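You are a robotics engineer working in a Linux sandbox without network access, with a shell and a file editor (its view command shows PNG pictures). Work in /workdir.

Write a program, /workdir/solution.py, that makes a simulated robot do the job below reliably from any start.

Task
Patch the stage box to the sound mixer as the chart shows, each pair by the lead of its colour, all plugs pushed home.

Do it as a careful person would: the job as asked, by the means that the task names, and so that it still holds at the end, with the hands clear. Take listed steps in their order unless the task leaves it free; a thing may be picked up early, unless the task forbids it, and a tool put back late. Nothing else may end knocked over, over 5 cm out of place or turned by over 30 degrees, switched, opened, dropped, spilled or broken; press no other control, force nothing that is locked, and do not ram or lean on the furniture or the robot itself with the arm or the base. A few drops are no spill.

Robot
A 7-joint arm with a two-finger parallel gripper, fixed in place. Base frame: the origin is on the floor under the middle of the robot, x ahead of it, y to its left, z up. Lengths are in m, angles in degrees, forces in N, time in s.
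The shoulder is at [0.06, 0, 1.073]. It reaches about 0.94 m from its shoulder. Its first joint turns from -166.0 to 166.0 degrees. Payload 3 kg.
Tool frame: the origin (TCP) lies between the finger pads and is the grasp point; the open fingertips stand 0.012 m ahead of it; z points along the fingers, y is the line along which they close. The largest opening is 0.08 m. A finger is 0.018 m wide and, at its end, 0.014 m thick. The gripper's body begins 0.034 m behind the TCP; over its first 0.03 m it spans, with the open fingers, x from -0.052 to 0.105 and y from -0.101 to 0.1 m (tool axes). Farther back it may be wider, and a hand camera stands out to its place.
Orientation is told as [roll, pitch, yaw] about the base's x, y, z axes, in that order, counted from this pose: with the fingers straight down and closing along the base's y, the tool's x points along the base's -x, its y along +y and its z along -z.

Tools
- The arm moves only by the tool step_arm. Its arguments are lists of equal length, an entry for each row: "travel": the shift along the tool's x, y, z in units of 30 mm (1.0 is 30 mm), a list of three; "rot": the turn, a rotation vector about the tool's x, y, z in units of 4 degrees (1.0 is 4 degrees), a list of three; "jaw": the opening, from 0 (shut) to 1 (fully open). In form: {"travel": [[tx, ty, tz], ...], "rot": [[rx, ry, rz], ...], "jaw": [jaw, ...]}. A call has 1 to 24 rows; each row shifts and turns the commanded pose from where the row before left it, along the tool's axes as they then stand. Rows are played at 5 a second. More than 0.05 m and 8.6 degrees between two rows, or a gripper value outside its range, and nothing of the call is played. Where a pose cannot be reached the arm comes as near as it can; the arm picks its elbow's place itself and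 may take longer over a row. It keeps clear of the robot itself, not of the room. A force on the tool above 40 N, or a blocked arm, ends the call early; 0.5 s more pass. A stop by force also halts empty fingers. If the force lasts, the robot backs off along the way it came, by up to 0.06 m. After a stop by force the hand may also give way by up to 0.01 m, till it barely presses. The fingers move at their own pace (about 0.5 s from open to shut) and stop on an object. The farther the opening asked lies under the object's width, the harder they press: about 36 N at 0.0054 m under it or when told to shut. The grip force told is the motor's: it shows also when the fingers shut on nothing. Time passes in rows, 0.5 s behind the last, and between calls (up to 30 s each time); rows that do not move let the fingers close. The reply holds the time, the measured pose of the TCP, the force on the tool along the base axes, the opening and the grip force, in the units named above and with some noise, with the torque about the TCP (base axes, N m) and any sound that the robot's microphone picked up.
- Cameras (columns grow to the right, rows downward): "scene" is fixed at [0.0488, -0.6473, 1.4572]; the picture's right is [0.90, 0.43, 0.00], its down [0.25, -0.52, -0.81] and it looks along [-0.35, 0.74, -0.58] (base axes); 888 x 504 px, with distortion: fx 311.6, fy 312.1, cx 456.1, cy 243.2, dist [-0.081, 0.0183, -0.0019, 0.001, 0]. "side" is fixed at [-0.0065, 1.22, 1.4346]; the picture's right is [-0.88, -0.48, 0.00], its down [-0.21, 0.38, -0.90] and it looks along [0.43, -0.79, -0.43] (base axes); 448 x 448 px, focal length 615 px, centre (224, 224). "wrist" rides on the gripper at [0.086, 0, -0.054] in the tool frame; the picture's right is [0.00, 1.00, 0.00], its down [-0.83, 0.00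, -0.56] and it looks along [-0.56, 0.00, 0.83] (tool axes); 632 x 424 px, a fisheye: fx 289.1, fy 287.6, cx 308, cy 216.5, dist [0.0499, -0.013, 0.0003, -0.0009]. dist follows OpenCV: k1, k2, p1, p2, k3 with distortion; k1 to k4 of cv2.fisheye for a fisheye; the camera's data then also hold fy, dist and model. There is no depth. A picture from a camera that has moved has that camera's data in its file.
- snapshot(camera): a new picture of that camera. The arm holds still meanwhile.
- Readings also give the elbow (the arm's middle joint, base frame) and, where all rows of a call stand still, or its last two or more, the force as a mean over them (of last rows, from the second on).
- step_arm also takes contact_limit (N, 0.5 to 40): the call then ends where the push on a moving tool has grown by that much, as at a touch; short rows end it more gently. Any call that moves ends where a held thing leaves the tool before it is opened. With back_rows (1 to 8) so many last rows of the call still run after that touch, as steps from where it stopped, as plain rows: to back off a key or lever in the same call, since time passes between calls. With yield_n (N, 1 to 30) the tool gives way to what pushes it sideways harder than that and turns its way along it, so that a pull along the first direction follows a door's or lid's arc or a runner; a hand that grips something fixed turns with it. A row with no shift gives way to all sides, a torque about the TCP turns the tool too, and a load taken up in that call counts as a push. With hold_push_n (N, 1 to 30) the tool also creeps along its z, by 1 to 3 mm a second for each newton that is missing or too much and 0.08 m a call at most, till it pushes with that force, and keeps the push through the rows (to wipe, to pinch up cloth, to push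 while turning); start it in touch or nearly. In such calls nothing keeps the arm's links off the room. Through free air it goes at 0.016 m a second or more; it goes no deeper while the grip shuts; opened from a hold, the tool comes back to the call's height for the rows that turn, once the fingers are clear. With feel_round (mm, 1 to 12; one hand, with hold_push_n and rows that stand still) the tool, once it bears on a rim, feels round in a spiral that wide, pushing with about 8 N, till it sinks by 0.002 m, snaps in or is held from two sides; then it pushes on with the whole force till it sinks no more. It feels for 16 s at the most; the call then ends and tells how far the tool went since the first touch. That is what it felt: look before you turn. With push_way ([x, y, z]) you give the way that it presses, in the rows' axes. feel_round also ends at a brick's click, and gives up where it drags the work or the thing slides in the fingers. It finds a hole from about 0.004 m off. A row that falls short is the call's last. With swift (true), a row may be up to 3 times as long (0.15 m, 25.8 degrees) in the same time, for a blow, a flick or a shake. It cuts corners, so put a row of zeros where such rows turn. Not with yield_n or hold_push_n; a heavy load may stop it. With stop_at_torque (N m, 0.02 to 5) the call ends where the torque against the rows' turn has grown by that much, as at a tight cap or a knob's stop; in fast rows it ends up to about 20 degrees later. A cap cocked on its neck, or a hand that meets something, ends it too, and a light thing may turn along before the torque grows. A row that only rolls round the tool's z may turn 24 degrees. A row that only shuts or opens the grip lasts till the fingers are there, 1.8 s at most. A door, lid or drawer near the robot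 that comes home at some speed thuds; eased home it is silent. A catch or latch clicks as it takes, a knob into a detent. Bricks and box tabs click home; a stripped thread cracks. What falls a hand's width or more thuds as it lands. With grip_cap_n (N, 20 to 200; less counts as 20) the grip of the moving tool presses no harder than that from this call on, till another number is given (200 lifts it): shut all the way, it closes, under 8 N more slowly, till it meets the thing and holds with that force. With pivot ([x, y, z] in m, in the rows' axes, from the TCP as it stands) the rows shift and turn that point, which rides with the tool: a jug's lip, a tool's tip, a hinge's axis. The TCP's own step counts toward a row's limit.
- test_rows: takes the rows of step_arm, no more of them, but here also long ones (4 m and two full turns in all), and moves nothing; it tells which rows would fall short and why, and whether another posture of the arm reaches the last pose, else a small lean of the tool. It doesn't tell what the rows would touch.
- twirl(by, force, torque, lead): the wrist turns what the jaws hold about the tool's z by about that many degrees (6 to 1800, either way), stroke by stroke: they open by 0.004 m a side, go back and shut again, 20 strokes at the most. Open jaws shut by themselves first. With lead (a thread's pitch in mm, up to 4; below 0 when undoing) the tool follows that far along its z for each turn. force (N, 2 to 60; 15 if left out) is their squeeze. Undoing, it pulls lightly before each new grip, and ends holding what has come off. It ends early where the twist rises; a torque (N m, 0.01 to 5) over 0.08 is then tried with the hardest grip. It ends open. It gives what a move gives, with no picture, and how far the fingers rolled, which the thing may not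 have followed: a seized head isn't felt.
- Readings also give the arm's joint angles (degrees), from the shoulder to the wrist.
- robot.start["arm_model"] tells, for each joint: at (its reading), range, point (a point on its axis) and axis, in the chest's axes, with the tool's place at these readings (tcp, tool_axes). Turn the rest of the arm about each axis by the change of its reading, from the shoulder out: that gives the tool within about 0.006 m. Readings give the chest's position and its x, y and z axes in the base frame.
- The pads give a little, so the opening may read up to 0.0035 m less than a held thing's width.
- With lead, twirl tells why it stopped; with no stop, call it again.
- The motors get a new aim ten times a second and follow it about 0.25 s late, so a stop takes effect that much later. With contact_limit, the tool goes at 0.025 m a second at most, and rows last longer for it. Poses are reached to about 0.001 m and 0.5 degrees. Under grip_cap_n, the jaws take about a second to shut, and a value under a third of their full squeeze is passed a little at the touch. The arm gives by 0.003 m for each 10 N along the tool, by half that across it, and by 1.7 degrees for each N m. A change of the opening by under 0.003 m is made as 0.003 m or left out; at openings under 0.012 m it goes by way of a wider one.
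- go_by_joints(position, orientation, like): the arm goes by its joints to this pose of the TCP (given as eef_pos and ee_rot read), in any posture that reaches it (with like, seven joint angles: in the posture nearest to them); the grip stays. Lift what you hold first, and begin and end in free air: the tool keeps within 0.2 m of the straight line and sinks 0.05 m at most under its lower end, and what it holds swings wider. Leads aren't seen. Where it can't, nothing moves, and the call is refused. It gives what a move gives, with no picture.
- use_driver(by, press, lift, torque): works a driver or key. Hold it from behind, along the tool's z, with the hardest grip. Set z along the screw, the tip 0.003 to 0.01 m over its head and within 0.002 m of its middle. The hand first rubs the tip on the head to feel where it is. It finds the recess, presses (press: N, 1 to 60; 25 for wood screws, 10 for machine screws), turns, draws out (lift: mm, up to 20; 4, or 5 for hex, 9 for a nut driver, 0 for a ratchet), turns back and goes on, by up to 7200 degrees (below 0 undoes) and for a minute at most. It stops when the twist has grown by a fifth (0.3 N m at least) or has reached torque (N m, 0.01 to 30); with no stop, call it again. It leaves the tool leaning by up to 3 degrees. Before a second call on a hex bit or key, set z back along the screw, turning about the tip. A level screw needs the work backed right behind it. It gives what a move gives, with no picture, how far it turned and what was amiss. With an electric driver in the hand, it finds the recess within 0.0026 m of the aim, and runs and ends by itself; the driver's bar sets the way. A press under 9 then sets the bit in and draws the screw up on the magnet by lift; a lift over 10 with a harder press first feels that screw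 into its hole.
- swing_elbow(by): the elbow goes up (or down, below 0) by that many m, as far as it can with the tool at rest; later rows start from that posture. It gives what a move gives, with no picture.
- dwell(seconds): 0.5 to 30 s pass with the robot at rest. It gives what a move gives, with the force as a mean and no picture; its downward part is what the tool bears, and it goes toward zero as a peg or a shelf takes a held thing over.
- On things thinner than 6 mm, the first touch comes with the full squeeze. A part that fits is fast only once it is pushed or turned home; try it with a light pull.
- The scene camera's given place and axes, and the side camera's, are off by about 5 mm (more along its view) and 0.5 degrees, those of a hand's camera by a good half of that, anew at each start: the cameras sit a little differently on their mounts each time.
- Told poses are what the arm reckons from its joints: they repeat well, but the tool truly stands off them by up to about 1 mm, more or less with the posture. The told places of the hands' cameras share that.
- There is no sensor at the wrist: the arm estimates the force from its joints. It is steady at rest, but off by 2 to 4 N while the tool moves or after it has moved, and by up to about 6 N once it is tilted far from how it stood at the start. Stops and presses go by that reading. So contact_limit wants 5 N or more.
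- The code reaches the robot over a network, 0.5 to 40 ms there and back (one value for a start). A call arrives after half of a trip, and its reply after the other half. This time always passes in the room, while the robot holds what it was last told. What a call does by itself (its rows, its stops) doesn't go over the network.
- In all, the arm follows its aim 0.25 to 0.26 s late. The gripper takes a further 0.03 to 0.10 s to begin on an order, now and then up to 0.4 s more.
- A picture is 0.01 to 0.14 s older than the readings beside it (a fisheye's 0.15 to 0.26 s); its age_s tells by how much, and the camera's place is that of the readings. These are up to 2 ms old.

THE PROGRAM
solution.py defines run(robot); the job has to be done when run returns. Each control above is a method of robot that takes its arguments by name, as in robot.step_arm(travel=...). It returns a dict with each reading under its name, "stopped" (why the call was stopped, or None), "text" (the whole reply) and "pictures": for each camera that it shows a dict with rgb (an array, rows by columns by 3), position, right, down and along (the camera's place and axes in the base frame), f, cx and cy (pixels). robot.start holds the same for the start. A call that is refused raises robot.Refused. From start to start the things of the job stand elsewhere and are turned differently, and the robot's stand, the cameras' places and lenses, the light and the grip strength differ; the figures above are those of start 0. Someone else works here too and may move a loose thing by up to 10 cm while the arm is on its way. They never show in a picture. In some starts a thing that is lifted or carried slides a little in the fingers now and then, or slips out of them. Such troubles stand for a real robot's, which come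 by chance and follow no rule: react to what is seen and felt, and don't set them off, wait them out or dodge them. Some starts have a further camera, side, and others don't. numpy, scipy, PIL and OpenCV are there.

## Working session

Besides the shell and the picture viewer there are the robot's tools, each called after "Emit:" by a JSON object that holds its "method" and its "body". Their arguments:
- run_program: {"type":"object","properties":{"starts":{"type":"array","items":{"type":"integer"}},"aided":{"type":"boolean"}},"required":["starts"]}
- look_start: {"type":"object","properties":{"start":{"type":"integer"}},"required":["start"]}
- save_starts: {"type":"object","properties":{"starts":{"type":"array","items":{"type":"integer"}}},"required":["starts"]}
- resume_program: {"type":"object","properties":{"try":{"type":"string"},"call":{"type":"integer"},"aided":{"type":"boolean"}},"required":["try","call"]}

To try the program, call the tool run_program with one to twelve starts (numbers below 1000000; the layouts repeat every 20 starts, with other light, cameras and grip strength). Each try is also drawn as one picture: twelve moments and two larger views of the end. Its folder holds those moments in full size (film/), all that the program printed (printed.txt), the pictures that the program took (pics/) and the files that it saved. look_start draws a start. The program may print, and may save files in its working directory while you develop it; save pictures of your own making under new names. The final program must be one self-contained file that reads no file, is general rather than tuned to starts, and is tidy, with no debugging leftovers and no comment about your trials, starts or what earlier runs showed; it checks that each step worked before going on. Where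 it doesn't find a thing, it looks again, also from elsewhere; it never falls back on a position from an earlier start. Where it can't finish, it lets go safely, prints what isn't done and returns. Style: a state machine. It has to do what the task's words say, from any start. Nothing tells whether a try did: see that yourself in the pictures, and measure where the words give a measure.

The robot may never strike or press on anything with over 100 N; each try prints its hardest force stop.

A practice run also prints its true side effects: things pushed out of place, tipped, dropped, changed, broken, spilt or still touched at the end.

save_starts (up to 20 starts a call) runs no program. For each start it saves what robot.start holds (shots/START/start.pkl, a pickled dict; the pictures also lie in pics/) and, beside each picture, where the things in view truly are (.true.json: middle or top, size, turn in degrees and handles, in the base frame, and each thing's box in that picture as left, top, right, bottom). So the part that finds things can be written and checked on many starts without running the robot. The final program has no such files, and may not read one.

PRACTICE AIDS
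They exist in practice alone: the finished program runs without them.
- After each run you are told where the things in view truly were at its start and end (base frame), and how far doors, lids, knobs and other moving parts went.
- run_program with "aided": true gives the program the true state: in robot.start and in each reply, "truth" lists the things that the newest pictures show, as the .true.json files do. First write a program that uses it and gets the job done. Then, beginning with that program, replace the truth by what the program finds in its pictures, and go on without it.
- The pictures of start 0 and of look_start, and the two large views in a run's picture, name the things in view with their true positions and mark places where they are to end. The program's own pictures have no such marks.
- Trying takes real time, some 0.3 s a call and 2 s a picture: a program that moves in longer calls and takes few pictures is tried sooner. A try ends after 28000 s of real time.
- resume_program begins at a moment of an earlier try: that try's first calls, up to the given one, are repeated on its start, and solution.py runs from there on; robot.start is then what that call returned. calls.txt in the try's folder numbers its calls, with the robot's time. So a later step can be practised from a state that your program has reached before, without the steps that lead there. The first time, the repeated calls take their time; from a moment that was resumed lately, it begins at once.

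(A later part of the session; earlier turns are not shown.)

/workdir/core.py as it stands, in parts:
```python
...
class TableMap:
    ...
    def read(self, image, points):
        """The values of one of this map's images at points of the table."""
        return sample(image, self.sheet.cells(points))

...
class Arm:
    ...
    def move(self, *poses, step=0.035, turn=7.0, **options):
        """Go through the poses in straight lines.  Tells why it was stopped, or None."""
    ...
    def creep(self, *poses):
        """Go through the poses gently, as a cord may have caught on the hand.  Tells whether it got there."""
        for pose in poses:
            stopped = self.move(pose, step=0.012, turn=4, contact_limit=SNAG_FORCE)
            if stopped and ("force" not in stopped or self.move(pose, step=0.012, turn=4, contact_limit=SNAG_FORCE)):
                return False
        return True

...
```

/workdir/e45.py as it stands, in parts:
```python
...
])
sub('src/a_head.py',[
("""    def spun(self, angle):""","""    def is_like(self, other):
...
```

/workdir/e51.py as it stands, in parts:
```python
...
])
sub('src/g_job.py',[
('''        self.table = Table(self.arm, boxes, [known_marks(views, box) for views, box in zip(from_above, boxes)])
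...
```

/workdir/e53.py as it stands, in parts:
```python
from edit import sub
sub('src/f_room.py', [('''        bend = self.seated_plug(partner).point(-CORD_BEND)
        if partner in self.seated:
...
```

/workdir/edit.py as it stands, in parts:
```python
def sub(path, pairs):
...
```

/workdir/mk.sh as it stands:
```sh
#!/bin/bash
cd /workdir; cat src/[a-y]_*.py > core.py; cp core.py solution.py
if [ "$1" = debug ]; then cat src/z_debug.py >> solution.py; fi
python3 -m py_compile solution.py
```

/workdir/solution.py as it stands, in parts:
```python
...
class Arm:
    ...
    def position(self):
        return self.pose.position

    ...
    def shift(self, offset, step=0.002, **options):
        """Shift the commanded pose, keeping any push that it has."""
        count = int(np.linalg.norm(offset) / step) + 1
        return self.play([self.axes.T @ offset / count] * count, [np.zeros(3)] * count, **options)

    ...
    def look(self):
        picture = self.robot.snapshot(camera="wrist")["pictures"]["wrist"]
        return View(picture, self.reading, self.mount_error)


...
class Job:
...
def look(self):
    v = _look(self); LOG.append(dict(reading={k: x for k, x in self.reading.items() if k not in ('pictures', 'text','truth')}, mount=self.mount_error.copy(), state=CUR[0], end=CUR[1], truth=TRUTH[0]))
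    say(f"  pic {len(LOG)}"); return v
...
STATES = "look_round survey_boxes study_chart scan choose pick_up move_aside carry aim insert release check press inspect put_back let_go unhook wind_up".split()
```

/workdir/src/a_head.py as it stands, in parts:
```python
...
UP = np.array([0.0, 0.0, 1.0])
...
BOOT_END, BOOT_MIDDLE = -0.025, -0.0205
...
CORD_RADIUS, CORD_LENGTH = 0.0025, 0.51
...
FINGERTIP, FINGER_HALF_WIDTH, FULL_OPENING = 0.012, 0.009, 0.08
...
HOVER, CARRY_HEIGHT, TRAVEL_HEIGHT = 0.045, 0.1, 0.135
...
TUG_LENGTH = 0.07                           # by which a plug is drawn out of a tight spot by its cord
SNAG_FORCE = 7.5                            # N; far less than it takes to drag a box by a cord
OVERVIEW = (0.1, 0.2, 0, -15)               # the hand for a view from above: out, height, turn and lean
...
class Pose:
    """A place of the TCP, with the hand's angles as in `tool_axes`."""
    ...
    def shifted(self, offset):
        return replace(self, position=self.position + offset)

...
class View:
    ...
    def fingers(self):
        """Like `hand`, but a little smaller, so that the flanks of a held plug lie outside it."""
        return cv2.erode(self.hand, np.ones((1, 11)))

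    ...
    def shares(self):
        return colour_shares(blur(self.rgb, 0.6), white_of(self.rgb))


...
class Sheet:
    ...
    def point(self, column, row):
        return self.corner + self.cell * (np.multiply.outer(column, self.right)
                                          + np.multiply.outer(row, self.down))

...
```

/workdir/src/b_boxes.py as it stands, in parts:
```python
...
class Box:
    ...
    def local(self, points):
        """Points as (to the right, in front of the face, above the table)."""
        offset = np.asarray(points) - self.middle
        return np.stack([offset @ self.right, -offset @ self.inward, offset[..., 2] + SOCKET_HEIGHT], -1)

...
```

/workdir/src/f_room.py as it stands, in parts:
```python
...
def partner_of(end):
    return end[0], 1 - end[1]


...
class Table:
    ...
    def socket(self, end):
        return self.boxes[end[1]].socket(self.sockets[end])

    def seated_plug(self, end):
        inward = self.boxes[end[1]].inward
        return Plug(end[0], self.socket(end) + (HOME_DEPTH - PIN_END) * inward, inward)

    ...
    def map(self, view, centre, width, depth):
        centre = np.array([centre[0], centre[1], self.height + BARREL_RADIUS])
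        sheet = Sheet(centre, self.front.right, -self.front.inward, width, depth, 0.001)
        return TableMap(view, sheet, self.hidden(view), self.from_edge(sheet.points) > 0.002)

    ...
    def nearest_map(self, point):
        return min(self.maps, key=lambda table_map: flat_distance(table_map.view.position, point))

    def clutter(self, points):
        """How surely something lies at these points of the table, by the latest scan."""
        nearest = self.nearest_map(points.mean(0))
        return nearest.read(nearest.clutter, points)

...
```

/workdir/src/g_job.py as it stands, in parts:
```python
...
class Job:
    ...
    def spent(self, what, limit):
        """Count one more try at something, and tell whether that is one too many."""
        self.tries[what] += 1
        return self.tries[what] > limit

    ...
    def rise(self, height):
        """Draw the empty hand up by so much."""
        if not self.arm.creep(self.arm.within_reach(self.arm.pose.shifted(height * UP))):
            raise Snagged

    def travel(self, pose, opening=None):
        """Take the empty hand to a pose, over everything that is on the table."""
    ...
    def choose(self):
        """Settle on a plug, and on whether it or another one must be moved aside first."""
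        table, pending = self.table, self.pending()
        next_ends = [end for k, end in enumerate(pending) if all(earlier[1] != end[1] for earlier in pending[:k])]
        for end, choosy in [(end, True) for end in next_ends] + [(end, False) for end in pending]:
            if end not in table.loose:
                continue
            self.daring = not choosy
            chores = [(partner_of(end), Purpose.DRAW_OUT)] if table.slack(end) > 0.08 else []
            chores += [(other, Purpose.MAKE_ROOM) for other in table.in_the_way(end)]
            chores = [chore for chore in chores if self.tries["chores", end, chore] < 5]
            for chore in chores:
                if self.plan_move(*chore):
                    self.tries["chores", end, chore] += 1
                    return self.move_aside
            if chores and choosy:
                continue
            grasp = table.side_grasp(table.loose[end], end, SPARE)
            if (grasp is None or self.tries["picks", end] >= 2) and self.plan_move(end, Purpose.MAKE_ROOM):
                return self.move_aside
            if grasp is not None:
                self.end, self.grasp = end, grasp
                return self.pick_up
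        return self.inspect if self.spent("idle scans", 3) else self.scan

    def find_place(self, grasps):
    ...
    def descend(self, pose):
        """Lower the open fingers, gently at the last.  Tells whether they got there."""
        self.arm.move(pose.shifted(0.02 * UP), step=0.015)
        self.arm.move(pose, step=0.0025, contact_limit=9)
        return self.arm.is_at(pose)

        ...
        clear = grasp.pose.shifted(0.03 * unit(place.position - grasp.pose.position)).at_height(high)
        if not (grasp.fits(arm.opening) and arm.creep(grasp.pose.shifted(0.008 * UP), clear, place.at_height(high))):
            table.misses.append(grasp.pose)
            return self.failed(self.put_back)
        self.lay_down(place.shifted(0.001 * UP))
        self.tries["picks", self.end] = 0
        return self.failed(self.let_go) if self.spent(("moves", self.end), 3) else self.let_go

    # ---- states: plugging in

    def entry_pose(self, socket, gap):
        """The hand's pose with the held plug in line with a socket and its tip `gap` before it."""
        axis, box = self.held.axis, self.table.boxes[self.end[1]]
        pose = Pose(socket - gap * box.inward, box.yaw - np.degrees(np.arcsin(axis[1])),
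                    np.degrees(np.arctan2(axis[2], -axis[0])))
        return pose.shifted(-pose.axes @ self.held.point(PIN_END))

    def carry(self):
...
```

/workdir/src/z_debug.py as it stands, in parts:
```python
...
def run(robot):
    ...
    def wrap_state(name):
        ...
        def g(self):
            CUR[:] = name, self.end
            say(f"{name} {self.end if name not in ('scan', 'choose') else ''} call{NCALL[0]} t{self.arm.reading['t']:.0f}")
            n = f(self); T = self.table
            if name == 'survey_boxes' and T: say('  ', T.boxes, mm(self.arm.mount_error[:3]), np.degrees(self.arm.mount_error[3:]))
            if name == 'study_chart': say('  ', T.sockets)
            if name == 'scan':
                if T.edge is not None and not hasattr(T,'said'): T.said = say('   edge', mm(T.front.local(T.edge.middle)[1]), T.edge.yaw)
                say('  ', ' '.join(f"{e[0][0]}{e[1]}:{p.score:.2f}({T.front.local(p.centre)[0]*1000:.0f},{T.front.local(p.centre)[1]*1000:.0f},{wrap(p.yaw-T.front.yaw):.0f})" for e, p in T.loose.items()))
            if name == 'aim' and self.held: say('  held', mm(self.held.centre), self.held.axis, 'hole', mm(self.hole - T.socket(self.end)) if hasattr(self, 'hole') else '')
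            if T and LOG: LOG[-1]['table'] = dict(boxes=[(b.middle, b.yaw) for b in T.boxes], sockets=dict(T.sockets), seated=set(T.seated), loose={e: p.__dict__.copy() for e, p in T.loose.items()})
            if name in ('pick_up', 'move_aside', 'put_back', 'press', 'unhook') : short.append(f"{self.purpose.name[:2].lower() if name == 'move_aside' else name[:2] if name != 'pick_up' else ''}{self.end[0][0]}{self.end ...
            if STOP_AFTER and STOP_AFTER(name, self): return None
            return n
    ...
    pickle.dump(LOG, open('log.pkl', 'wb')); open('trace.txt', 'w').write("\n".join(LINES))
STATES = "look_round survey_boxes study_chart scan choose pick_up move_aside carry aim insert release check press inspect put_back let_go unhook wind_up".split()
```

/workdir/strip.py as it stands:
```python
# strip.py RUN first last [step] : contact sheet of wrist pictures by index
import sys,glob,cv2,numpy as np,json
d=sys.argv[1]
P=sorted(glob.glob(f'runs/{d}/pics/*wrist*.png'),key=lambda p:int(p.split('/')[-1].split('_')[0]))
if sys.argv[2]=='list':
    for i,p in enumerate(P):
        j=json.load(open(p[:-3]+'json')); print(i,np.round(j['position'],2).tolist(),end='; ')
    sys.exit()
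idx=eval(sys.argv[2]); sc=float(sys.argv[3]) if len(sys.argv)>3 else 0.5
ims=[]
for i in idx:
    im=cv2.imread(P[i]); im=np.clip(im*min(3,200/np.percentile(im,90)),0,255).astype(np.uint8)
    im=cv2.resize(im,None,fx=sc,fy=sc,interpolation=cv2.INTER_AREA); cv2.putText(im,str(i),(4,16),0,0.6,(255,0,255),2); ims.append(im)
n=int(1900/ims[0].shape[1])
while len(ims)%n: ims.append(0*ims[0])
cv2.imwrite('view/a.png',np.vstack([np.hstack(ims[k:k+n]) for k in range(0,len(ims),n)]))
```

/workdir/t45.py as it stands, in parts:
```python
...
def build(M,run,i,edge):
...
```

View /workdir/view/a.png

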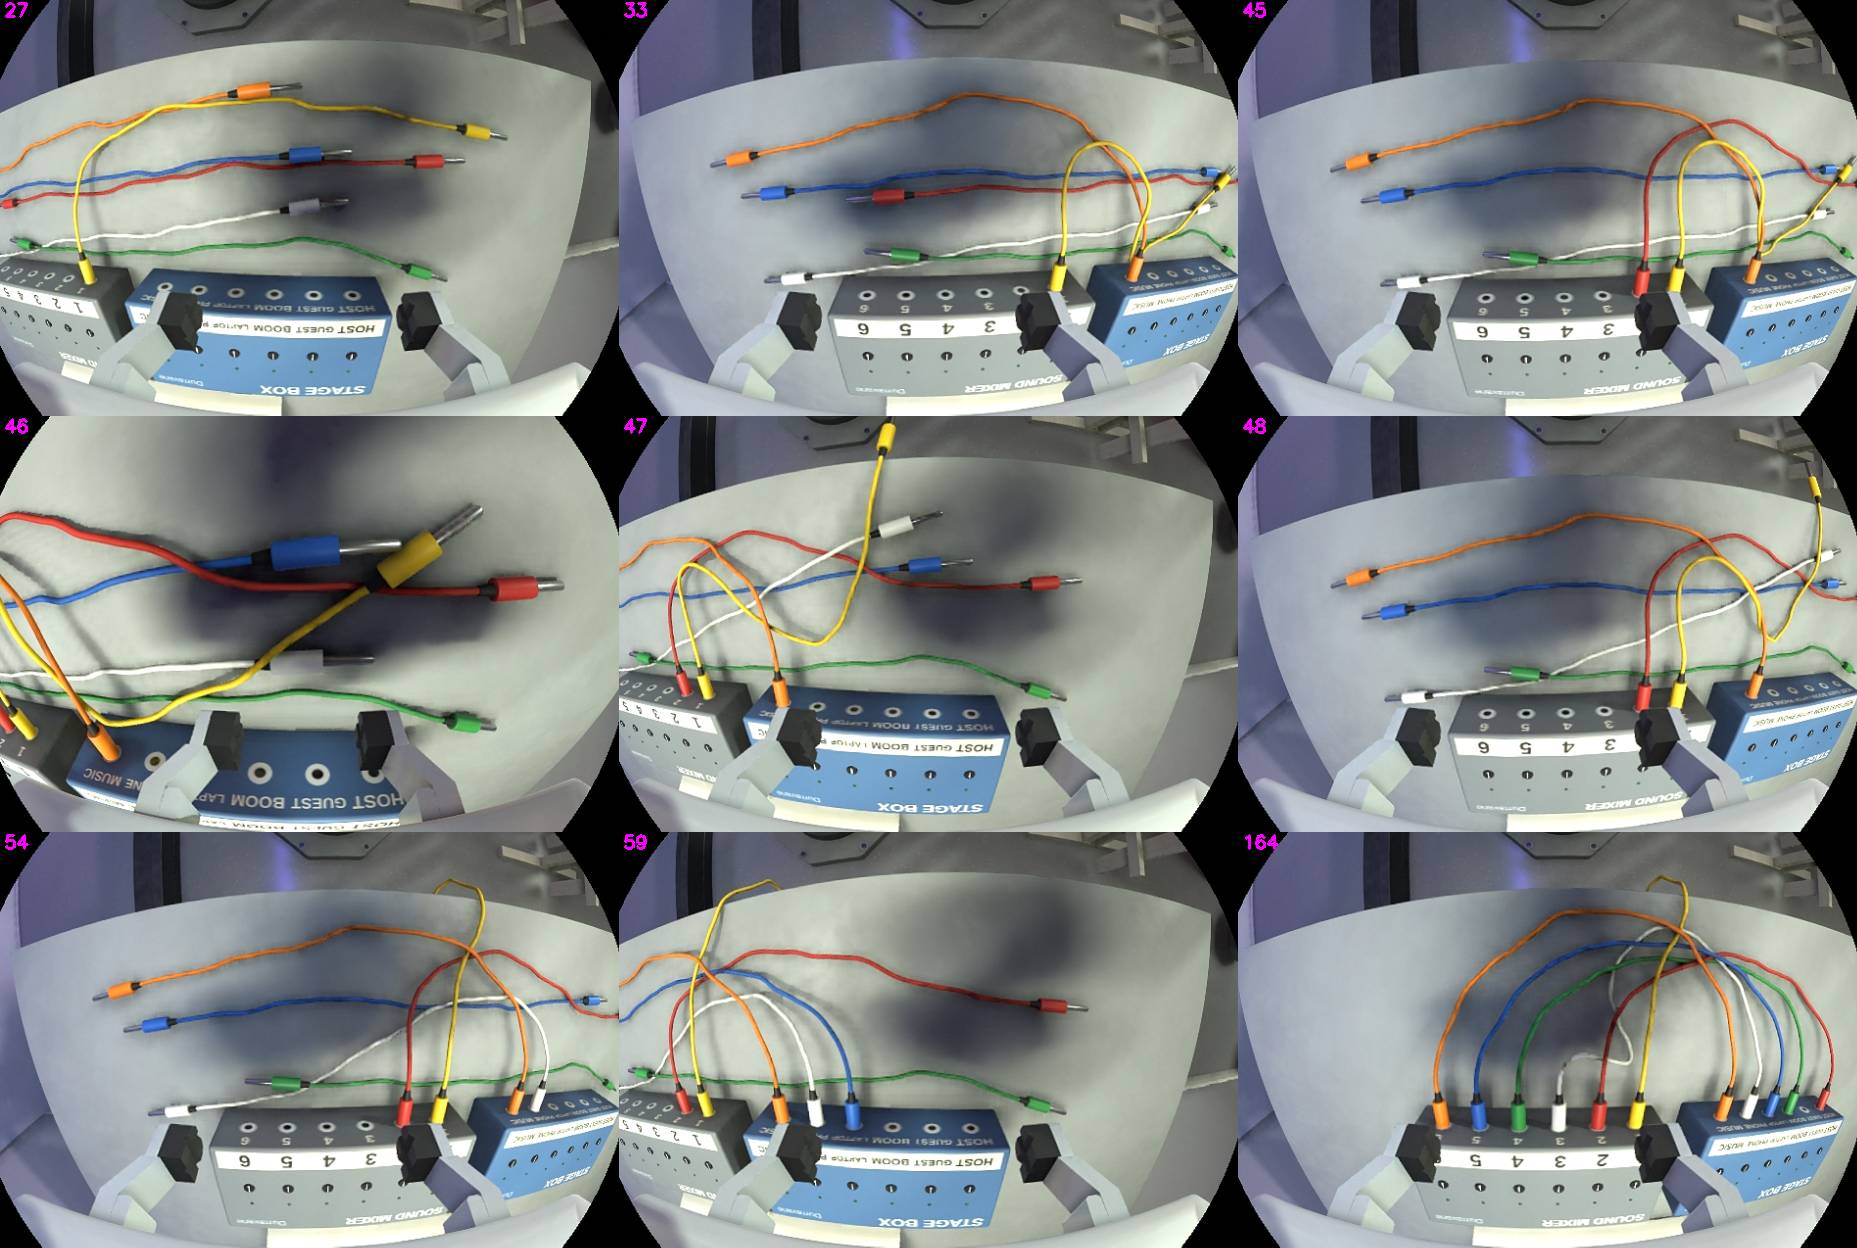

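```bash
cd /workdir && cp -r src src_bak_051
grep -n "^scan\|^pick_up\|^inspect\|^wind" runs/051_start1124/trace.txt | tail -14 | cut -c1-60; cat mkres.py | cut -c1-250; sed -n '/^class TableMap/,$p' src/d_plugs.py
```

```text
327:scan  call500 t732
332:pick_up ('green', 0) call507 t743
355:scan  call542 t789
369:pick_up ('blue', 1) call570 t825
392:scan  call600 t865
405:pick_up ('orange', 1) call628 t904
428:scan  call658 t944
443:pick_up ('red', 0) call686 t981
466:scan  call717 t1024
481:scan  call745 t1060
496:scan  call772 t1097
511:scan  call799 t1135
526:inspect ('red', 0) call826 t1173
582:wind_up ('red', 0) call844 t1191
"""mkres.py RUN CALL [python expr of (name, job) to stop after]"""
import sys,zlib,base64,subprocess
subprocess.run(['./mk.sh','debug'])
from common_dev import *
import core
run,call=sys.argv[1],sys.argv[2]
d=glob.glob(f'runs/{run}*')[0]; lines=open(d+'/trace.txt').read().split('\n')
k=next(i for i,l in enumerate(lines) if l.startswith(f'scan  call{call} '))
i=[int(l.split()[1]) for l in lines[:k] if l.startswith('  pic ')][-1]
L,V=run_views(run,core.View)
t=L[i]['table']; t0=next(l['table'] for l in L[1:] if 'table' in l); s=[n for n in range(1,len(L)) if L[n]['state']=='survey_boxes']
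b0=[core.Box(*b) for b in t0['boxes']]; mount=L[i]['mount']; marks=[]
for ns,b in zip((s[-2:],s[-6:-4]),b0):
    vs=[V[n] for n in ns]; [v.correct(mount) for v in vs]; marks.append(core.known_marks(vs,b))
if os.environ.get('SEATED'): t['seated']={({c[0]:c for c in core.COLOURS}[x[0]],int(x[1])) for x in os.environ['SEATED'].split()}
f=[n for n in range(1,len(L)) if L[n]['state']=='scan'][:2]; e=core.find_edge([V[n] for n in f],core.between(b0))
st=load(int(re.search(r'start(\d+)',d).group(1))%20); st={k:v for k,v in st.items() if k in('arm_model','chest axes','chest position')}
sh=st["chest position"]+np.array(st["chest axes"]).T@st["arm_model"]["point"][1]
S=dict(start=st,shoulder=sh,mount=mount,boxes=t['boxes'],marks=marks,sockets=t['sockets'],seated=t['seated'],edge=(e.middle,e.yaw))
open('solution.py','a').write(f"\nRESUME = {base64.b64encode(zlib.compress(pickle.dumps(S)))!r}\n"+(f"STOP_AFTER = lambda name, job: {sys.argv[3]}\n" if len(sys.argv)>3 else ''))
print(len(t['seated']),'seated')
class TableMap:
    """A view redrawn as seen from above, with what each cell seems to show."""

    def __init__(self, view, sheet, hidden, on_table):
        self.sheet, self.view = sheet, view
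        rgb, covered = sheet.draw(view)
        self.seen = covered & on_table & (sheet.draw(view, hidden)[0] < 0.5)
        self.shares = {colour: sheet.draw(view, share)[0] * self.seen for colour, share in view.shares.items()}
        self.coloured = np.max(list(self.shares.values()), 0)
        light = rgb.max(-1)
        coarse = cv2.resize(np.clip(light, 0, 255).astype(np.uint8), None, fx=0.5, fy=0.5, interpolation=cv2.INTER_AREA)
        table = cv2.resize(cv2.medianBlur(coarse, 21), light.shape[::-1]).astype(np.float32)
        self.ratio = (light + 4) / (table + 4)
        plain = (1 - self.coloured) * self.seen
        self.shares["white"] = plain * np.clip((self.ratio - 0.82) / 0.36, 0, 1)
        self.black = self.seen * np.clip((0.8 - self.ratio) / 0.35, 0, 1)
        self.metal = cv2.dilate(plain * np.clip((np.abs(self.ratio - 1) - 0.06) / 0.25, 0, 1), disc(1))
        self.clutter = np.maximum(self.coloured, np.clip((np.abs(self.ratio - 1) - 0.08) / 0.08, 0, 1) * self.seen)
        streaks = cv2.morphologyEx(blur(np.log(light + 10), 1.0), cv2.MORPH_TOPHAT, disc(4))
        self.cords = np.maximum(self.coloured, np.clip((streaks - 0.04) / 0.04, 0, 1) * self.seen)

    def read(self, image, points):
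        """The values of one of this map's images at points of the table."""
        return sample(image, self.sheet.cells(points))

    def likeness(self, colour, centres, yaws):
        """How much plugs with these places and yaws (arrays of equal shape) look like being there."""
        forward = np.stack([np.cos(np.radians(yaws)), np.sin(np.radians(yaws)), 0 * yaws], -1)
        ahead = np.stack([forward @ self.sheet.right, forward @ self.sheet.down], -1) * 0.001 / self.sheet.cell
        aside = ahead[..., ::-1] * [-1, 1]
        cells = self.sheet.cells(centres)

        def values(image, along, across):
            spots = grid(along, across)
            return sample(image, cells[..., None, :] + spots[:, :1] * ahead[..., None, :]
                          + spots[:, 1:] * aside[..., None, :])

        share = self.shares[colour]
        barrel = np.linspace(-12, 12, 7)
        boot = values(self.black, [-19, -21, -23], [-1, 1]).mean(-1)
        pin = values(self.metal, np.linspace(20, 43, 7), [0]).mean(-1)
        cord = values(share, [-29, -32, -35], [-1.5, 0, 1.5]).max(-1)
        if colour != "white":
            body = values(share, barrel * 1.08, [-4.5, 0, 4.5]).mean(-1)
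            around = values(share, [-10, 0, 10], [-10.5, 10.5]).mean(-1) + values(share, [-20, 20], [-6, 6]).mean(-1)
            stray = values(share, [22, 26], [0]).mean(-1)
            return (body - 0.25 * around) * (0.35 + 0.3 * boot + 0.15 * pin + 0.2 * cord - 0.2 * stray)
        left, inner_left, middle, inner_right, right = (values(self.ratio, barrel, [t]) for t in (-10, -5, 0, 5, 10))
        flanks = np.minimum(*(np.clip(0.3 + (inner - outer) / 0.1, 0, 1).mean(-1)
                              for inner, outer in ((inner_left, left), (inner_right, right))))
        ridge = (middle - np.maximum(inner_left, inner_right)).mean(-1) / np.maximum(middle.mean(-1) - 0.9, 0.2)
        blemish = values(np.maximum(self.black, self.coloured), barrel * 1.08, [-3, 0, 3]).mean(-1)
        spread = np.minimum(*(values(self.black, [-21], [t])[..., 0] for t in (-9, 9)))
        endless = values(share, [22, 28, 34, 40, 52, 58], [0]).mean(-1)
        return (np.sqrt(flanks * boot) * (0.4 + 0.4 * pin + 0.2 * cord) - blemish - 0.5 * spread
                - np.clip(ridge - 0.2, 0, 1) - 0.8 * np.clip(endless - 0.6, 0, 1))

    def find_plugs(self, colour):
        """The plugs of a colour that lie on the table, the surest first."""
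        if colour == "white":
            boots = peaks(blur(self.black, 2.0) - blur(self.black, 7.0), 0.15, 5)[:60]
            spots = np.array([self.sheet.point(column, row) for column, row, _ in boots]).reshape(-1, 1, 3)
            yaws = np.tile(np.arange(0.0, 360, 5), (len(spots), 1))
            centres = spots - BOOT_MIDDLE * np.array([heading(yaw) for yaw in np.arange(0.0, 360, 5)])
        else:
            barrels = peaks(blur(self.shares[colour], 5.0), 0.45, 8)[:20]
            spots = np.array([self.sheet.point(column, row) for column, row, _ in barrels]).reshape(-1, 1, 3)
            yaws = np.tile(np.arange(0.0, 360, 10), (len(spots), 1))
            centres = np.repeat(spots, yaws.shape[1], 1)
        if len(spots) == 0:
            return []
        scores = self.likeness(colour, centres, yaws)
        plugs = []
        for k in np.argsort(-scores.max(1))[:6]:
            half_turns = np.abs(wrap(yaws[k] - yaws[k, scores[k].argmax()])) > 90
            for best in (scores[k].argmax(), (scores[k] - 9 * ~half_turns).argmax()):
                plugs.append(self.settle(colour, centres[k, best], yaws[k, best]))
        return distinct(plugs)

    def settle(self, colour, centre, yaw):
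        """The best fitting plug near a guess."""
        steps = grid(*[(-2, -1, 0, 1, 2)] * 3)
        for size in (2.0, 1.0, 0.5):
            centres = centre + 0.001 * size * steps * [1, 1, 0]
            yaws = yaw + 2 * size * steps[:, 2]
            scores = self.likeness(colour, centres, yaws) - 1e-4 * np.abs(steps).sum(1)
            centre, yaw = centres[scores.argmax()], yaws[scores.argmax()]
        return Plug(colour, centre, heading(yaw), float(scores.max()))

    def follow_cord(self, plug):
        """The places near a plug where its cord shows, as (length from the barrel's middle, point, yaw)."""
        share, turns = blur(self.shares[plug.colour], 1.0), np.arange(-24, 25, 2)
        point, yaw, step = plug.point(BOOT_END), plug.yaw + 180, 0.008
        for length in np.arange(step - BOOT_END, 0.145, step):
            ways = np.array([heading(yaw + turn) for turn in turns])
            ahead = point + ways[:, None] * np.linspace(0.002, 0.02, 10)[:, None]
            aside = 0.006 * np.cross(UP, ways)[:, None]
            ridge = self.read(share, ahead) - (self.read(share, ahead + aside) + self.read(share, ahead - aside)) / 2
            best = np.argmax(ridge.mean(1) - 0.002 * np.abs(turns))
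            point, yaw = point + step * ways[best], yaw + turns[best]
            if ridge[best, :7].min() > 0.15:
                yield length, point, yaw


def distinct(plugs, spacing=0.012):
    """The plugs in order of their scores, without those that repeat a better one."""
    kept = []
    for plug in sorted(plugs, key=lambda plug: -plug.score):
        if all(flat_distance(plug.centre, other.centre) > spacing
               and flat_distance(plug.point(BOOT_MIDDLE), other.point(BOOT_MIDDLE)) > 0.008 for other in kept):
            kept.append(plug)
    return kept


def outline_of(plug, eye, pin=True):
    """Points on the plug's outline as seen from `eye`, the outline's direction and a weight for each."""
    sight = eye - plug.centre
    towards = sight - (sight @ plug.axis) * plug.axis
    distance, towards = np.linalg.norm(towards), unit(towards)
    side = np.cross(plug.axis, towards)
    from_behind = -(sight @ plug.axis) > 0.3 * distance

    def flanks(alongs, radius, weight):
        angle = np.degrees(np.arccos(min(radius / distance, 0.9)))
        return [(along, radius, sign * angle, 0, weight) for along in alongs for sign in (-1, 1)]

    def arc(along, radius, angles, weight):
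        return [(along, radius, sign * angle, 1, weight) for angle in angles for sign in (-1, 1)]

    (back, front, barrel), (tip, shank) = SEEN_BARREL, SEEN_PIN
    parts = flanks(np.linspace(-0.0135, 0.0135, 9), barrel, 1.0)
    parts += arc(front, barrel, (10, 30, 45, 60) if from_behind else (40, 50, 60, 70), 1.0)
    parts += arc(back, barrel, (110, 120, 130, 140) if from_behind else (40, 50, 60, 70), 1.0)
    if pin:
        parts += flanks(np.linspace(0.032, 0.042, 4), shank, 0.3) + arc(tip, 0.93 * shank, (10, 35), 0.7)
    along, radius, angle, round_about, weights = np.array(parts).T[:, :, None]
    cos, sin = np.cos(np.radians(angle)), np.sin(np.radians(angle))
    points = plug.centre + along * plug.axis + radius * (cos * towards + sin * side)
    return points, np.where(round_about, cos * side - sin * towards, plug.axis), weights[:, 0]


def edges_along(plug, view, offsets, pin):
    """The outline's pixels and normals, the strength of edges at offsets across it, and the points' weights."""
    points, tangents, weights = outline_of(plug, view.position, pin)
    pixels = view.project(points)
    normals = unit(view.project(points + 1e-4 * tangents) - pixels)[:, ::-1] * [-1, 1]
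    profile = sample(view.tones, pixels[:, None] + offsets[:, None] * normals[:, None])
    light = sample(view.light, pixels)[:, None]
    strength = np.linalg.norm(np.gradient(profile, offsets, axis=1), axis=-1) / light
    return pixels, normals, strength, weights * (view.shows(pixels) & (sample(view.fingers, pixels) < 0.5))


def fit_plug(guess, view, slack, pin=True):
    """Move a plug till its outline lies on the edges in a view.

    `slack` is how far the guess may be off: along the plug, sideways, up, in yaw and in slope.
    The result's score is the share of the outline that has an edge under it.
    """
    side = unit(np.cross(UP, guess.axis))
    up = np.cross(guess.axis, side)
    offsets = np.arange(-8, 8.01, 0.25)

    def moved(x):
        shift, turn = (x * slack)[:3], np.radians((x * slack)[3:])
        return Plug(guess.colour, guess.centre + shift @ [guess.axis, side, up], unit(guess.axis + turn @ [side, up]))

    def support(x):
        _, _, strength, weights = edges_along(moved(x), view, np.linspace(-1, 1, 5), pin)
        return weights @ np.tanh(strength.max(1) / 0.12) / max(weights.sum(), 1.0)

    def refine(x):
        for reach in (3.0, 2.5, 2.0, 1.5, 1.2, 1.0, 1.0):
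            pixels, normals, strength, weights = edges_along(moved(x), view, offsets, pin)
            nearness = np.exp(-0.5 * (offsets / reach) ** 2)
            pull = strength ** 3 * nearness + 1e-12
            miss = pull @ offsets / pull.sum(1)
            slopes = np.stack([((view.project(outline_of(moved(x + step), view.position, pin)[0]) - pixels)
                                * normals).sum(1) / 0.01 for step in 0.01 * np.eye(5)], 1)
            trust = weights * np.tanh((strength * nearness).max(1) / 0.12) / (0.3 + (miss / reach) ** 2)
            x = x + np.linalg.solve(np.eye(5) + slopes.T @ (slopes * trust[:, None]), slopes.T @ (miss * trust) - x)
        return x

    fits = [refine(np.array([along, 0, 0, 0, 0.0])) for along in (0, -1, 1, -2, 2)]
    best = max(fits, key=lambda x: support(x) - 0.002 * x @ x)
    plug = moved(best)
    plug.score = float(support(best))
    return plug
```

```bash
cd /workdir && sed -n '/^class Box/,/^def between/p' src/b_boxes.py | head -48; cat > e54.py <<'EOF'
from edit import sub
sub('src/f_room.py', [('''    def clutter(self, points):
''', '''    def on_table(self, across, from_edge):
        """The places on the table's top that are so far along its edge and so far in from it."""
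        return (self.edge.middle + np.multiply.outer(across, self.edge.right) + from_edge * self.edge.inward
                + (self.height - self.edge.middle[2]) * UP)

    def crossing(self, colour):
        """How far along the table's edge a cord of this colour runs out over it, or None if none does."""
        def ridge(across):
            table_map = self.nearest_map(self.on_table(across, 0.0))
            share = table_map.cords - table_map.coloured if colour == "white" else table_map.shares[colour]
            return max(np.mean([[-0.5, 1, -0.5] @ table_map.read(share, self.on_table(
                across + slant * (from_edge - RIM) + np.array([-0.01, 0, 0.01]), from_edge))
                for from_edge in np.linspace(0.005, 0.015, 6)]) for slant in (-1, -0.5, 0, 0.5, 1))

        across = max(np.arange(-0.43, 0.43, 0.002), key=ridge)
        return across if ridge(across) > 0.5 else None

    def clutter(self, points):
''')])
sub('src/a_head.py', [('''SNAG_FORCE =''', '''RIM = 0.012                                 # how near to the table's edge the fingers run along it
SNAG_FORCE =''')])
sub('src/g_job.py', [('''        return self.inspect if self.spent("idle scans", 3) else self.scan
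''', '''        for self.end in pending:
            if (self.end not in table.loose and partner_of(self.end) in table.seated
                    and table.crossing(self.end[0]) is not None and not self.spent(("hauls", self.end), 4)):
                return self.haul_in
        return self.inspect if self.spent("idle scans", 3) else self.scan
'''), ('''    # ---- states: plugging in
''', '''    def haul_in(self):
        """Bring up a plug that hangs over the table's edge, by running its cord round the shut fingers."""
        table, arm = self.table, self.arm
        side = np.sign(table.front.local(table.socket(self.end))[0])
        boot = table.seated_plug(partner_of(self.end)).point(BOOT_END)
        far = np.clip(table.edge.local(boot)[0] + 0.95 * CORD_LENGTH * side, -0.43, 0.43)
        stops = (table.crossing(self.end[0]) - 0.035 * side, RIM), (far - 0.12 * side, RIM), (far, 0.13)
        first, *path = (Pose(table.on_table(*stop) + (FINGERTIP + 0.001) * UP, table.edge.yaw) for stop in stops)
        if not self.travel(first.shifted(HOVER * UP), 0.0) and self.descend(first):
            arm.creep(*map(arm.within_reach, path))
        self.parted = arm.pose
        self.rise(0.04)
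        return self.scan

    # ---- states: plugging in
''')])
sub('src/z_debug.py', [("put_back let_go unhook wind_up", "put_back let_go unhook wind_up haul_in"), ("'press', 'unhook') :", "'press', 'unhook', 'haul_in') :")])
EOF
PYTHONPATH=. python e54.py && ./mk.sh debug && cat > t46.py <<'EOF'
import sys,time
from t45 import *
for run,i in eval(sys.argv[1]):
    lines=open(f'runs/{run}/trace.txt').read().split('\n'); e=[l for l in lines if l.startswith('   edge')][0].split()
    L,V,T=build(core,run,i,(abs(float(e[1]))/1000,float(e[2]))); t=time.time()
    print(run,i,len(T.maps),{c:T.crossing(c) for c in core.COLOURS},time.time()-t)
EOF
grep -n -B2 "^choose" runs/051_start1124/trace.txt | grep pic | tail -8 | tr '\n' ' '; python t46.py "[('051_start1124',54),('051_start1124',60)]"
```

```text
class Box:
    """A box, placed by the middle of its row of sockets and the way that plugs go in."""
    middle: np.ndarray
    yaw: float

    @property
    def inward(self):
        return heading(self.yaw)

    @property
    def right(self):
        return heading(self.yaw - 90)

    def socket(self, index):
        return self.middle + np.multiply.outer((np.asarray(index) - (SOCKETS - 1) / 2) * SOCKET_PITCH, self.right)

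    def local(self, points):
        """Points as (to the right, in front of the face, above the table)."""
        offset = np.asarray(points) - self.middle
        return np.stack([offset @ self.right, -offset @ self.inward, offset[..., 2] + SOCKET_HEIGHT], -1)

    def distance(self, points):
        """How far points are from the box."""
        middle = np.array([0, -BOX_DEPTH / 2, 0])
        half = np.array([BOX_LENGTH / 2, BOX_DEPTH / 2, BOX_HEIGHT])
        return np.linalg.norm(np.maximum(np.abs(self.local(points) - middle) - half, 0), axis=-1)


def between(boxes):
329-  pic 81 366-  pic 94 402-  pic 107 440-  pic 120 478-  pic 133 493-  pic 142 508-  pic 151 523-  pic 160 051_start1124 54 2 {'red': None, 'orange': None, 'yellow': np.float64(0.014000000000000401), 'green': None, 'blue': None, 'white': None} 2.8821287155151367
051_start1124 60 2 {'red': None, 'orange': None, 'yellow': np.float64(0.014000000000000401), 'green': None, 'blue': None, 'white': None} 2.7798333168029785
```

```bash
cd /workdir; python mkres.py 051_start1124 717
```

```text
11 seated
```

Emit:
{"method": "resume_program", "body": {"try": "051_start1124", "call": 717}}

```text
start 1124: the program ran to its end; ended at 1423 s after 268 calls; force stops 0; side effects: none; picture: runs/052_start1124/film.png
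truly, at the start (base frame, m): red lead middle [0.346, 0.512, 0.743]; red plug middle [0.137, 0.712, 0.747], turned -134.0 degrees; red plug middle [0.557, 0.312, 0.747], turned 47.0 degrees; yellow lead middle [0.43, 0.303, 0.743]; yellow plug middle [0.225, 0.509, 0.747], turned -137.0 degrees; yellow plug middle [0.635, 0.099, 0.747], turned 47.0 degrees; green lead middle [0.399, 0.579, 0.743]; green plug middle [0.23, 0.808, 0.747], turned 26.0 degrees; green plug middle [0.594, 0.365, 0.747], turned -143.0 degrees; blue lead middle [0.427, 0.417, 0.743]; blue plug middle [0.218, 0.618, 0.747], turned 55.0 degrees; blue plug middle [0.636, 0.216, 0.747], turned -136.0 degrees; white lead middle [0.484, 0.472, 0.743]; white plug middle [0.257, 0.652, 0.747], turned 59.0 degrees; white plug middle [0.711, 0.292, 0.747], turned -139.0 degrees; orange lead middle [0.273, 0.504, 0.743]
truly, at the end (base frame, m): red lead middle [0.316, 0.518, 0.759]; red plug middle [0.291, 0.737, 0.78], turned -26.0 degrees; red plug middle [0.522, 0.478, 0.78], turned 135.0 degrees; yellow lead middle [0.297, 0.42, 0.674]; yellow plug middle [0.24, 0.406, 0.429], turned 13.0 degrees; yellow plug middle [0.495, 0.507, 0.78], turned -53.0 degrees; green lead middle [0.365, 0.468, 0.756]; green plug middle [0.343, 0.676, 0.78], turned -49.0 degrees; green plug middle [0.577, 0.42, 0.78], turned -47.0 degrees; blue lead middle [0.392, 0.432, 0.76]; blue plug middle [0.369, 0.646, 0.78], turned -48.0 degrees; blue plug middle [0.605, 0.391, 0.78], turned -47.0 degrees; white lead middle [0.39, 0.452, 0.756]; white plug middle [0.395, 0.615, 0.78], turned -48.0 degrees; white plug middle [0.55, 0.449, 0.78], turned -46.0 degrees; orange lead middle [0.425, 0.38, 0.76]
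Not done: the yellow lead is not home in the stage box.
hay0 hay0 hay0 hay0 | pics 78 calls 268 cpu 67 track min 0.81 margin 0.32
```

```bash
cd /workdir; awk '/^haul_in/{p=1} /^scan/{p=0} p' runs/052_start1124/trace.txt | cut -c1-175 | sed "s/the force on the tool changed by as much as was asked.*/FORCE/"; python strip.py 052_start1124 list | cut -c1-300; ls runs/052_start1124/film
```

```text
haul_in ('yellow', 0) call28 t1063
  descend True miss[-0.5, 0.3, -0.7] F[0.3, -0.1, 0.6]
  call33 t1076 {'contact_limit': 7.5} F[-0.5, -0.9, -0.4] op0.0 rot[0.3, 0.2, 45.3] heard=None stop=stopped in row 6: FORCE
  call34 t1077 {'contact_limit': 7.5} F[0.8, 0.1, 0.0] op0.0 rot[0.2, 0.2, 45.1] heard=None stop=stopped in row 2: FORCE
haul_in ('yellow', 0) call63 t1119
  descend True miss[-0.7, 0.4, 0.1] F[0.6, 0.3, 1.9]
  call68 t1133 {'contact_limit': 7.5} F[-0.2, -0.1, 1.1] op0.0 rot[-0.1, 0.0, 45.2] heard=None stop=stopped in row 7: FORCE
  call69 t1134 {'contact_limit': 7.5} F[0.1, -0.4, -0.5] op0.0 rot[-0.1, 0.0, 45.2] heard=None stop=stopped in row 3: FORCE
haul_in ('yellow', 0) call98 t1175
  descend True miss[-0.2, 0.4, 0.2] F[-0.5, -0.5, 1.7]
  call103 t1186 {'contact_limit': 7.5} F[0.9, 0.8, 0.5] op0.0 rot[0.0, 0.1, 45.1] heard=None stop=stopped in row 4: FORCE
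  call104 t1189 {'contact_limit': 7.5} F[-1.9, 0.8, 0.0] op0.0 rot[0.0, 0.1, 45.1] heard=None stop=stopped in row 6: FORCE
haul_in ('yellow', 0) call133 t1230
  descend True miss[-0.3, -0.3, 0.1] F[-0.6, 0.6, 1.4]
  call138 t1244 {'contact_limit': 7.5} F[-1.2, 0.3, -0.3] op0.0 rot[-0.2, 0.0, 45.1] heard=None stop=stopped in row 7: FORCE
  call139 t1247 {'contact_limit': 7.5} F[-0.7, -0.7, 0.8] op0.0 rot[-0.2, 0.0, 45.1] heard=None stop=stopped in row 6: FORCE
0 [0.21, 0.67, 0.89]; 1 [0.2, 0.58, 1.01]; 2 [0.47, 0.29, 1.01]; 3 [0.6, 0.18, 1.01]; 4 [0.34, 0.44, 1.01]; 5 [0.11, 0.68, 1.01]; 6 [0.21, 0.57, 0.92]; 7 [0.46, 0.3, 0.92]; 8 [0.28, 0.51, 1.01]; 9 [0.41, 0.37, 1.01]; 10 [0.2, 0.59, 1.01]; 11 [0.47, 0.29, 1.01]; 12 [0.6, 0.18, 1.01]; 13 [0.34, 0.44, 
00_0s.png
01_46s.png
02_84s.png
03_146s.png
04_231s.png
05_358s.png
06_497s.png
07_681s.png
08_842s.png
09_1039s.png
10_1215s.png
11_1423s.png
```

View /workdir/runs/052_start1124/film.png

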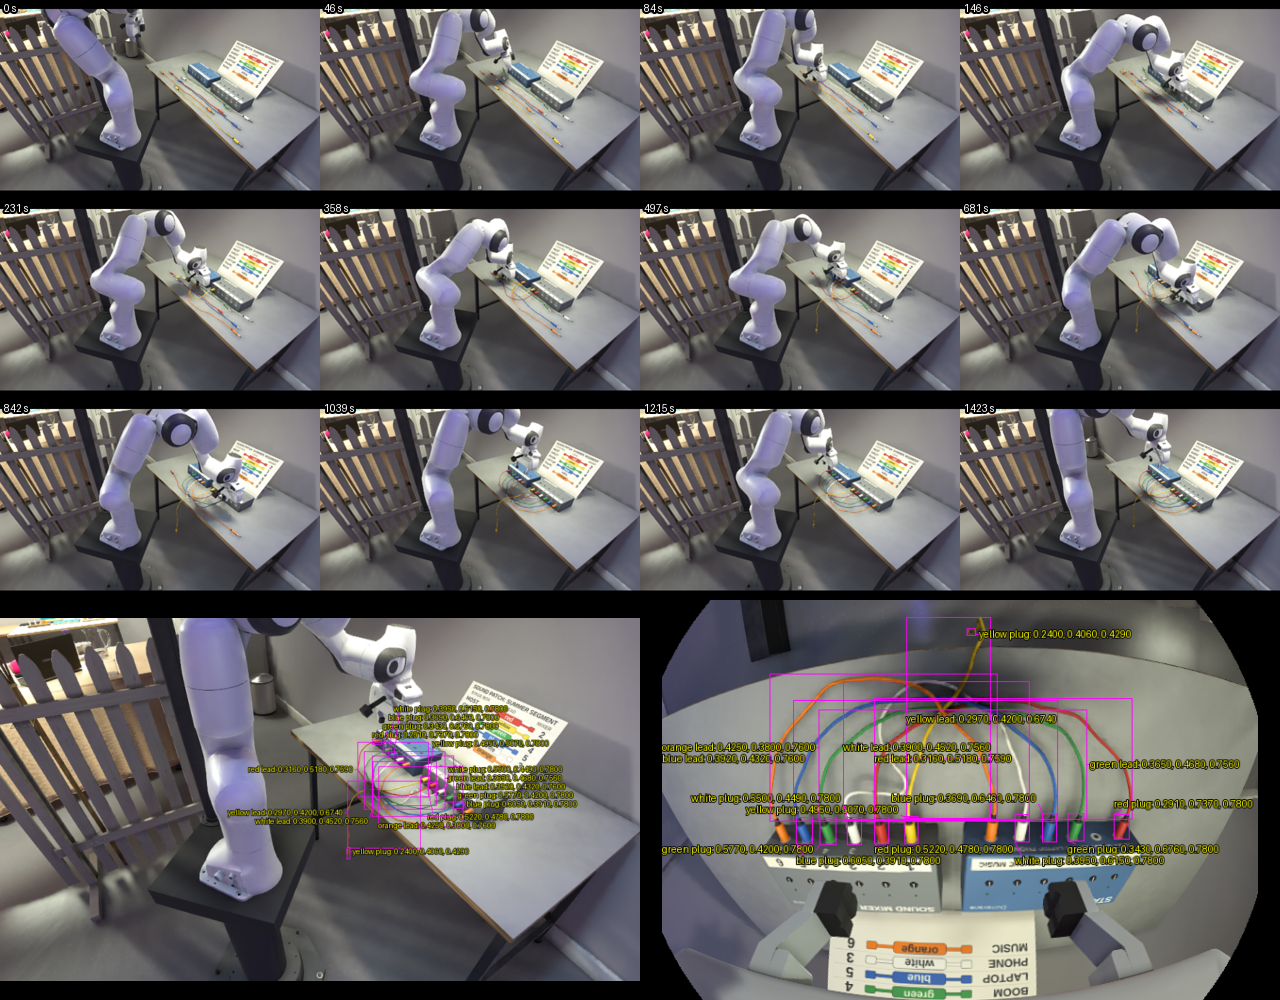

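```bash
cd /workdir && cp solution.py res_1124.py && cat > x_rake.py <<'EOF'

def experiment(self):
    table, arm = self.table, self.arm
    def P(a, e, h=0.001): return Pose(table.on_table(a, e) + (FINGERTIP + h) * UP, table.edge.yaw)
    first = P(0.05, RIM)
    self.travel(first.shifted(HOVER * UP), 0.0); self.descend(first); arm.look()
    out = []
    for k in range(1, 17):
        r = arm.shift(-0.01 * table.edge.right, step=0.005)
        F = np.array(arm.reading['wrist_force']); l = table.edge.local(arm.position)
        out.append(f"{l[0]*1000:.0f},{(arm.position[2]-table.height-FINGERTIP)*1000:.1f}:{F @ table.edge.right:.0f}/{F @ table.edge.inward:.0f}/{F[2]:.0f}")
        if k % 3 == 0: arm.look()
        if r or np.linalg.norm(F) > 15: break
    arm.look(); print(table.height, ' '.join(out))
    return None
Job.scan = experiment; STATES.remove('scan')
EOF
cat res_1124.py x_rake.py > solution.py; sed -i "s/^    print(' '.join(short).*/    print(' '.join(short))/" solution.py
```

```text
(no output)
```

Emit:
{"method": "resume_program", "body": {"try": "051_start1124", "call": 717}}

```text
start 1124: the program ran to its end; ended at 1052 s after 28 calls; force stops 0; side effects: pb yellow is still touched; picture: runs/053_start1124/film.png
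truly, at the start (base frame, m): red lead middle [0.346, 0.512, 0.743]; red plug middle [0.137, 0.712, 0.747], turned -134.0 degrees; red plug middle [0.557, 0.312, 0.747], turned 47.0 degrees; yellow lead middle [0.43, 0.303, 0.743]; yellow plug middle [0.225, 0.509, 0.747], turned -137.0 degrees; yellow plug middle [0.635, 0.099, 0.747], turned 47.0 degrees; green lead middle [0.399, 0.579, 0.743]; green plug middle [0.23, 0.808, 0.747], turned 26.0 degrees; green plug middle [0.594, 0.365, 0.747], turned -143.0 degrees; blue lead middle [0.427, 0.417, 0.743]; blue plug middle [0.218, 0.618, 0.747], turned 55.0 degrees; blue plug middle [0.636, 0.216, 0.747], turned -136.0 degrees; white lead middle [0.484, 0.472, 0.743]; white plug middle [0.257, 0.652, 0.747], turned 59.0 degrees; white plug middle [0.711, 0.292, 0.747], turned -139.0 degrees; orange lead middle [0.273, 0.504, 0.743]
truly, at the end (base frame, m): red lead middle [0.316, 0.518, 0.759]; red plug middle [0.291, 0.737, 0.78], turned -38.0 degrees; red plug middle [0.522, 0.478, 0.78], turned 135.0 degrees; yellow lead middle [0.262, 0.479, 0.706]; yellow plug middle [0.17, 0.479, 0.488], turned 0.0 degrees; yellow plug middle [0.495, 0.507, 0.78], turned -53.0 degrees; green lead middle [0.365, 0.468, 0.756]; green plug middle [0.343, 0.676, 0.78], turned -49.0 degrees; green plug middle [0.577, 0.42, 0.78], turned -47.0 degrees; blue lead middle [0.392, 0.432, 0.759]; blue plug middle [0.369, 0.646, 0.78], turned -48.0 degrees; blue plug middle [0.605, 0.391, 0.78], turned -47.0 degrees; white lead middle [0.39, 0.452, 0.756]; white plug middle [0.395, 0.615, 0.78], turned -48.0 degrees; white plug middle [0.55, 0.449, 0.78], turned -46.0 degrees; orange lead middle [0.423, 0.383, 0.76]
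0.7391782940300344 40,1.1:0/-0/-1 30,1.1:-0/-0/-0 20,1.2:2/1/0 11,1.1:1/1/-1 1,1.0:2/1/0 -9,1.2:2/0/-0 -19,0.9:1/1/1 -29,1.0:2/1/-1 -39,1.1:2/0/0 -49,1.3:1/1/-1 -59,1.1:2/0/-0 -68,1.5:2/-0/-0 -79,1.3:1/-0/0 -88,0.8:1/1/0 -98,1.1:2/0/1 -108,1.3:2/0/0
```

```bash
cd /workdir; python strip.py 053_start1124 "[1,2,3,4,5,7]" 0.98
```

```text
(no output)
```

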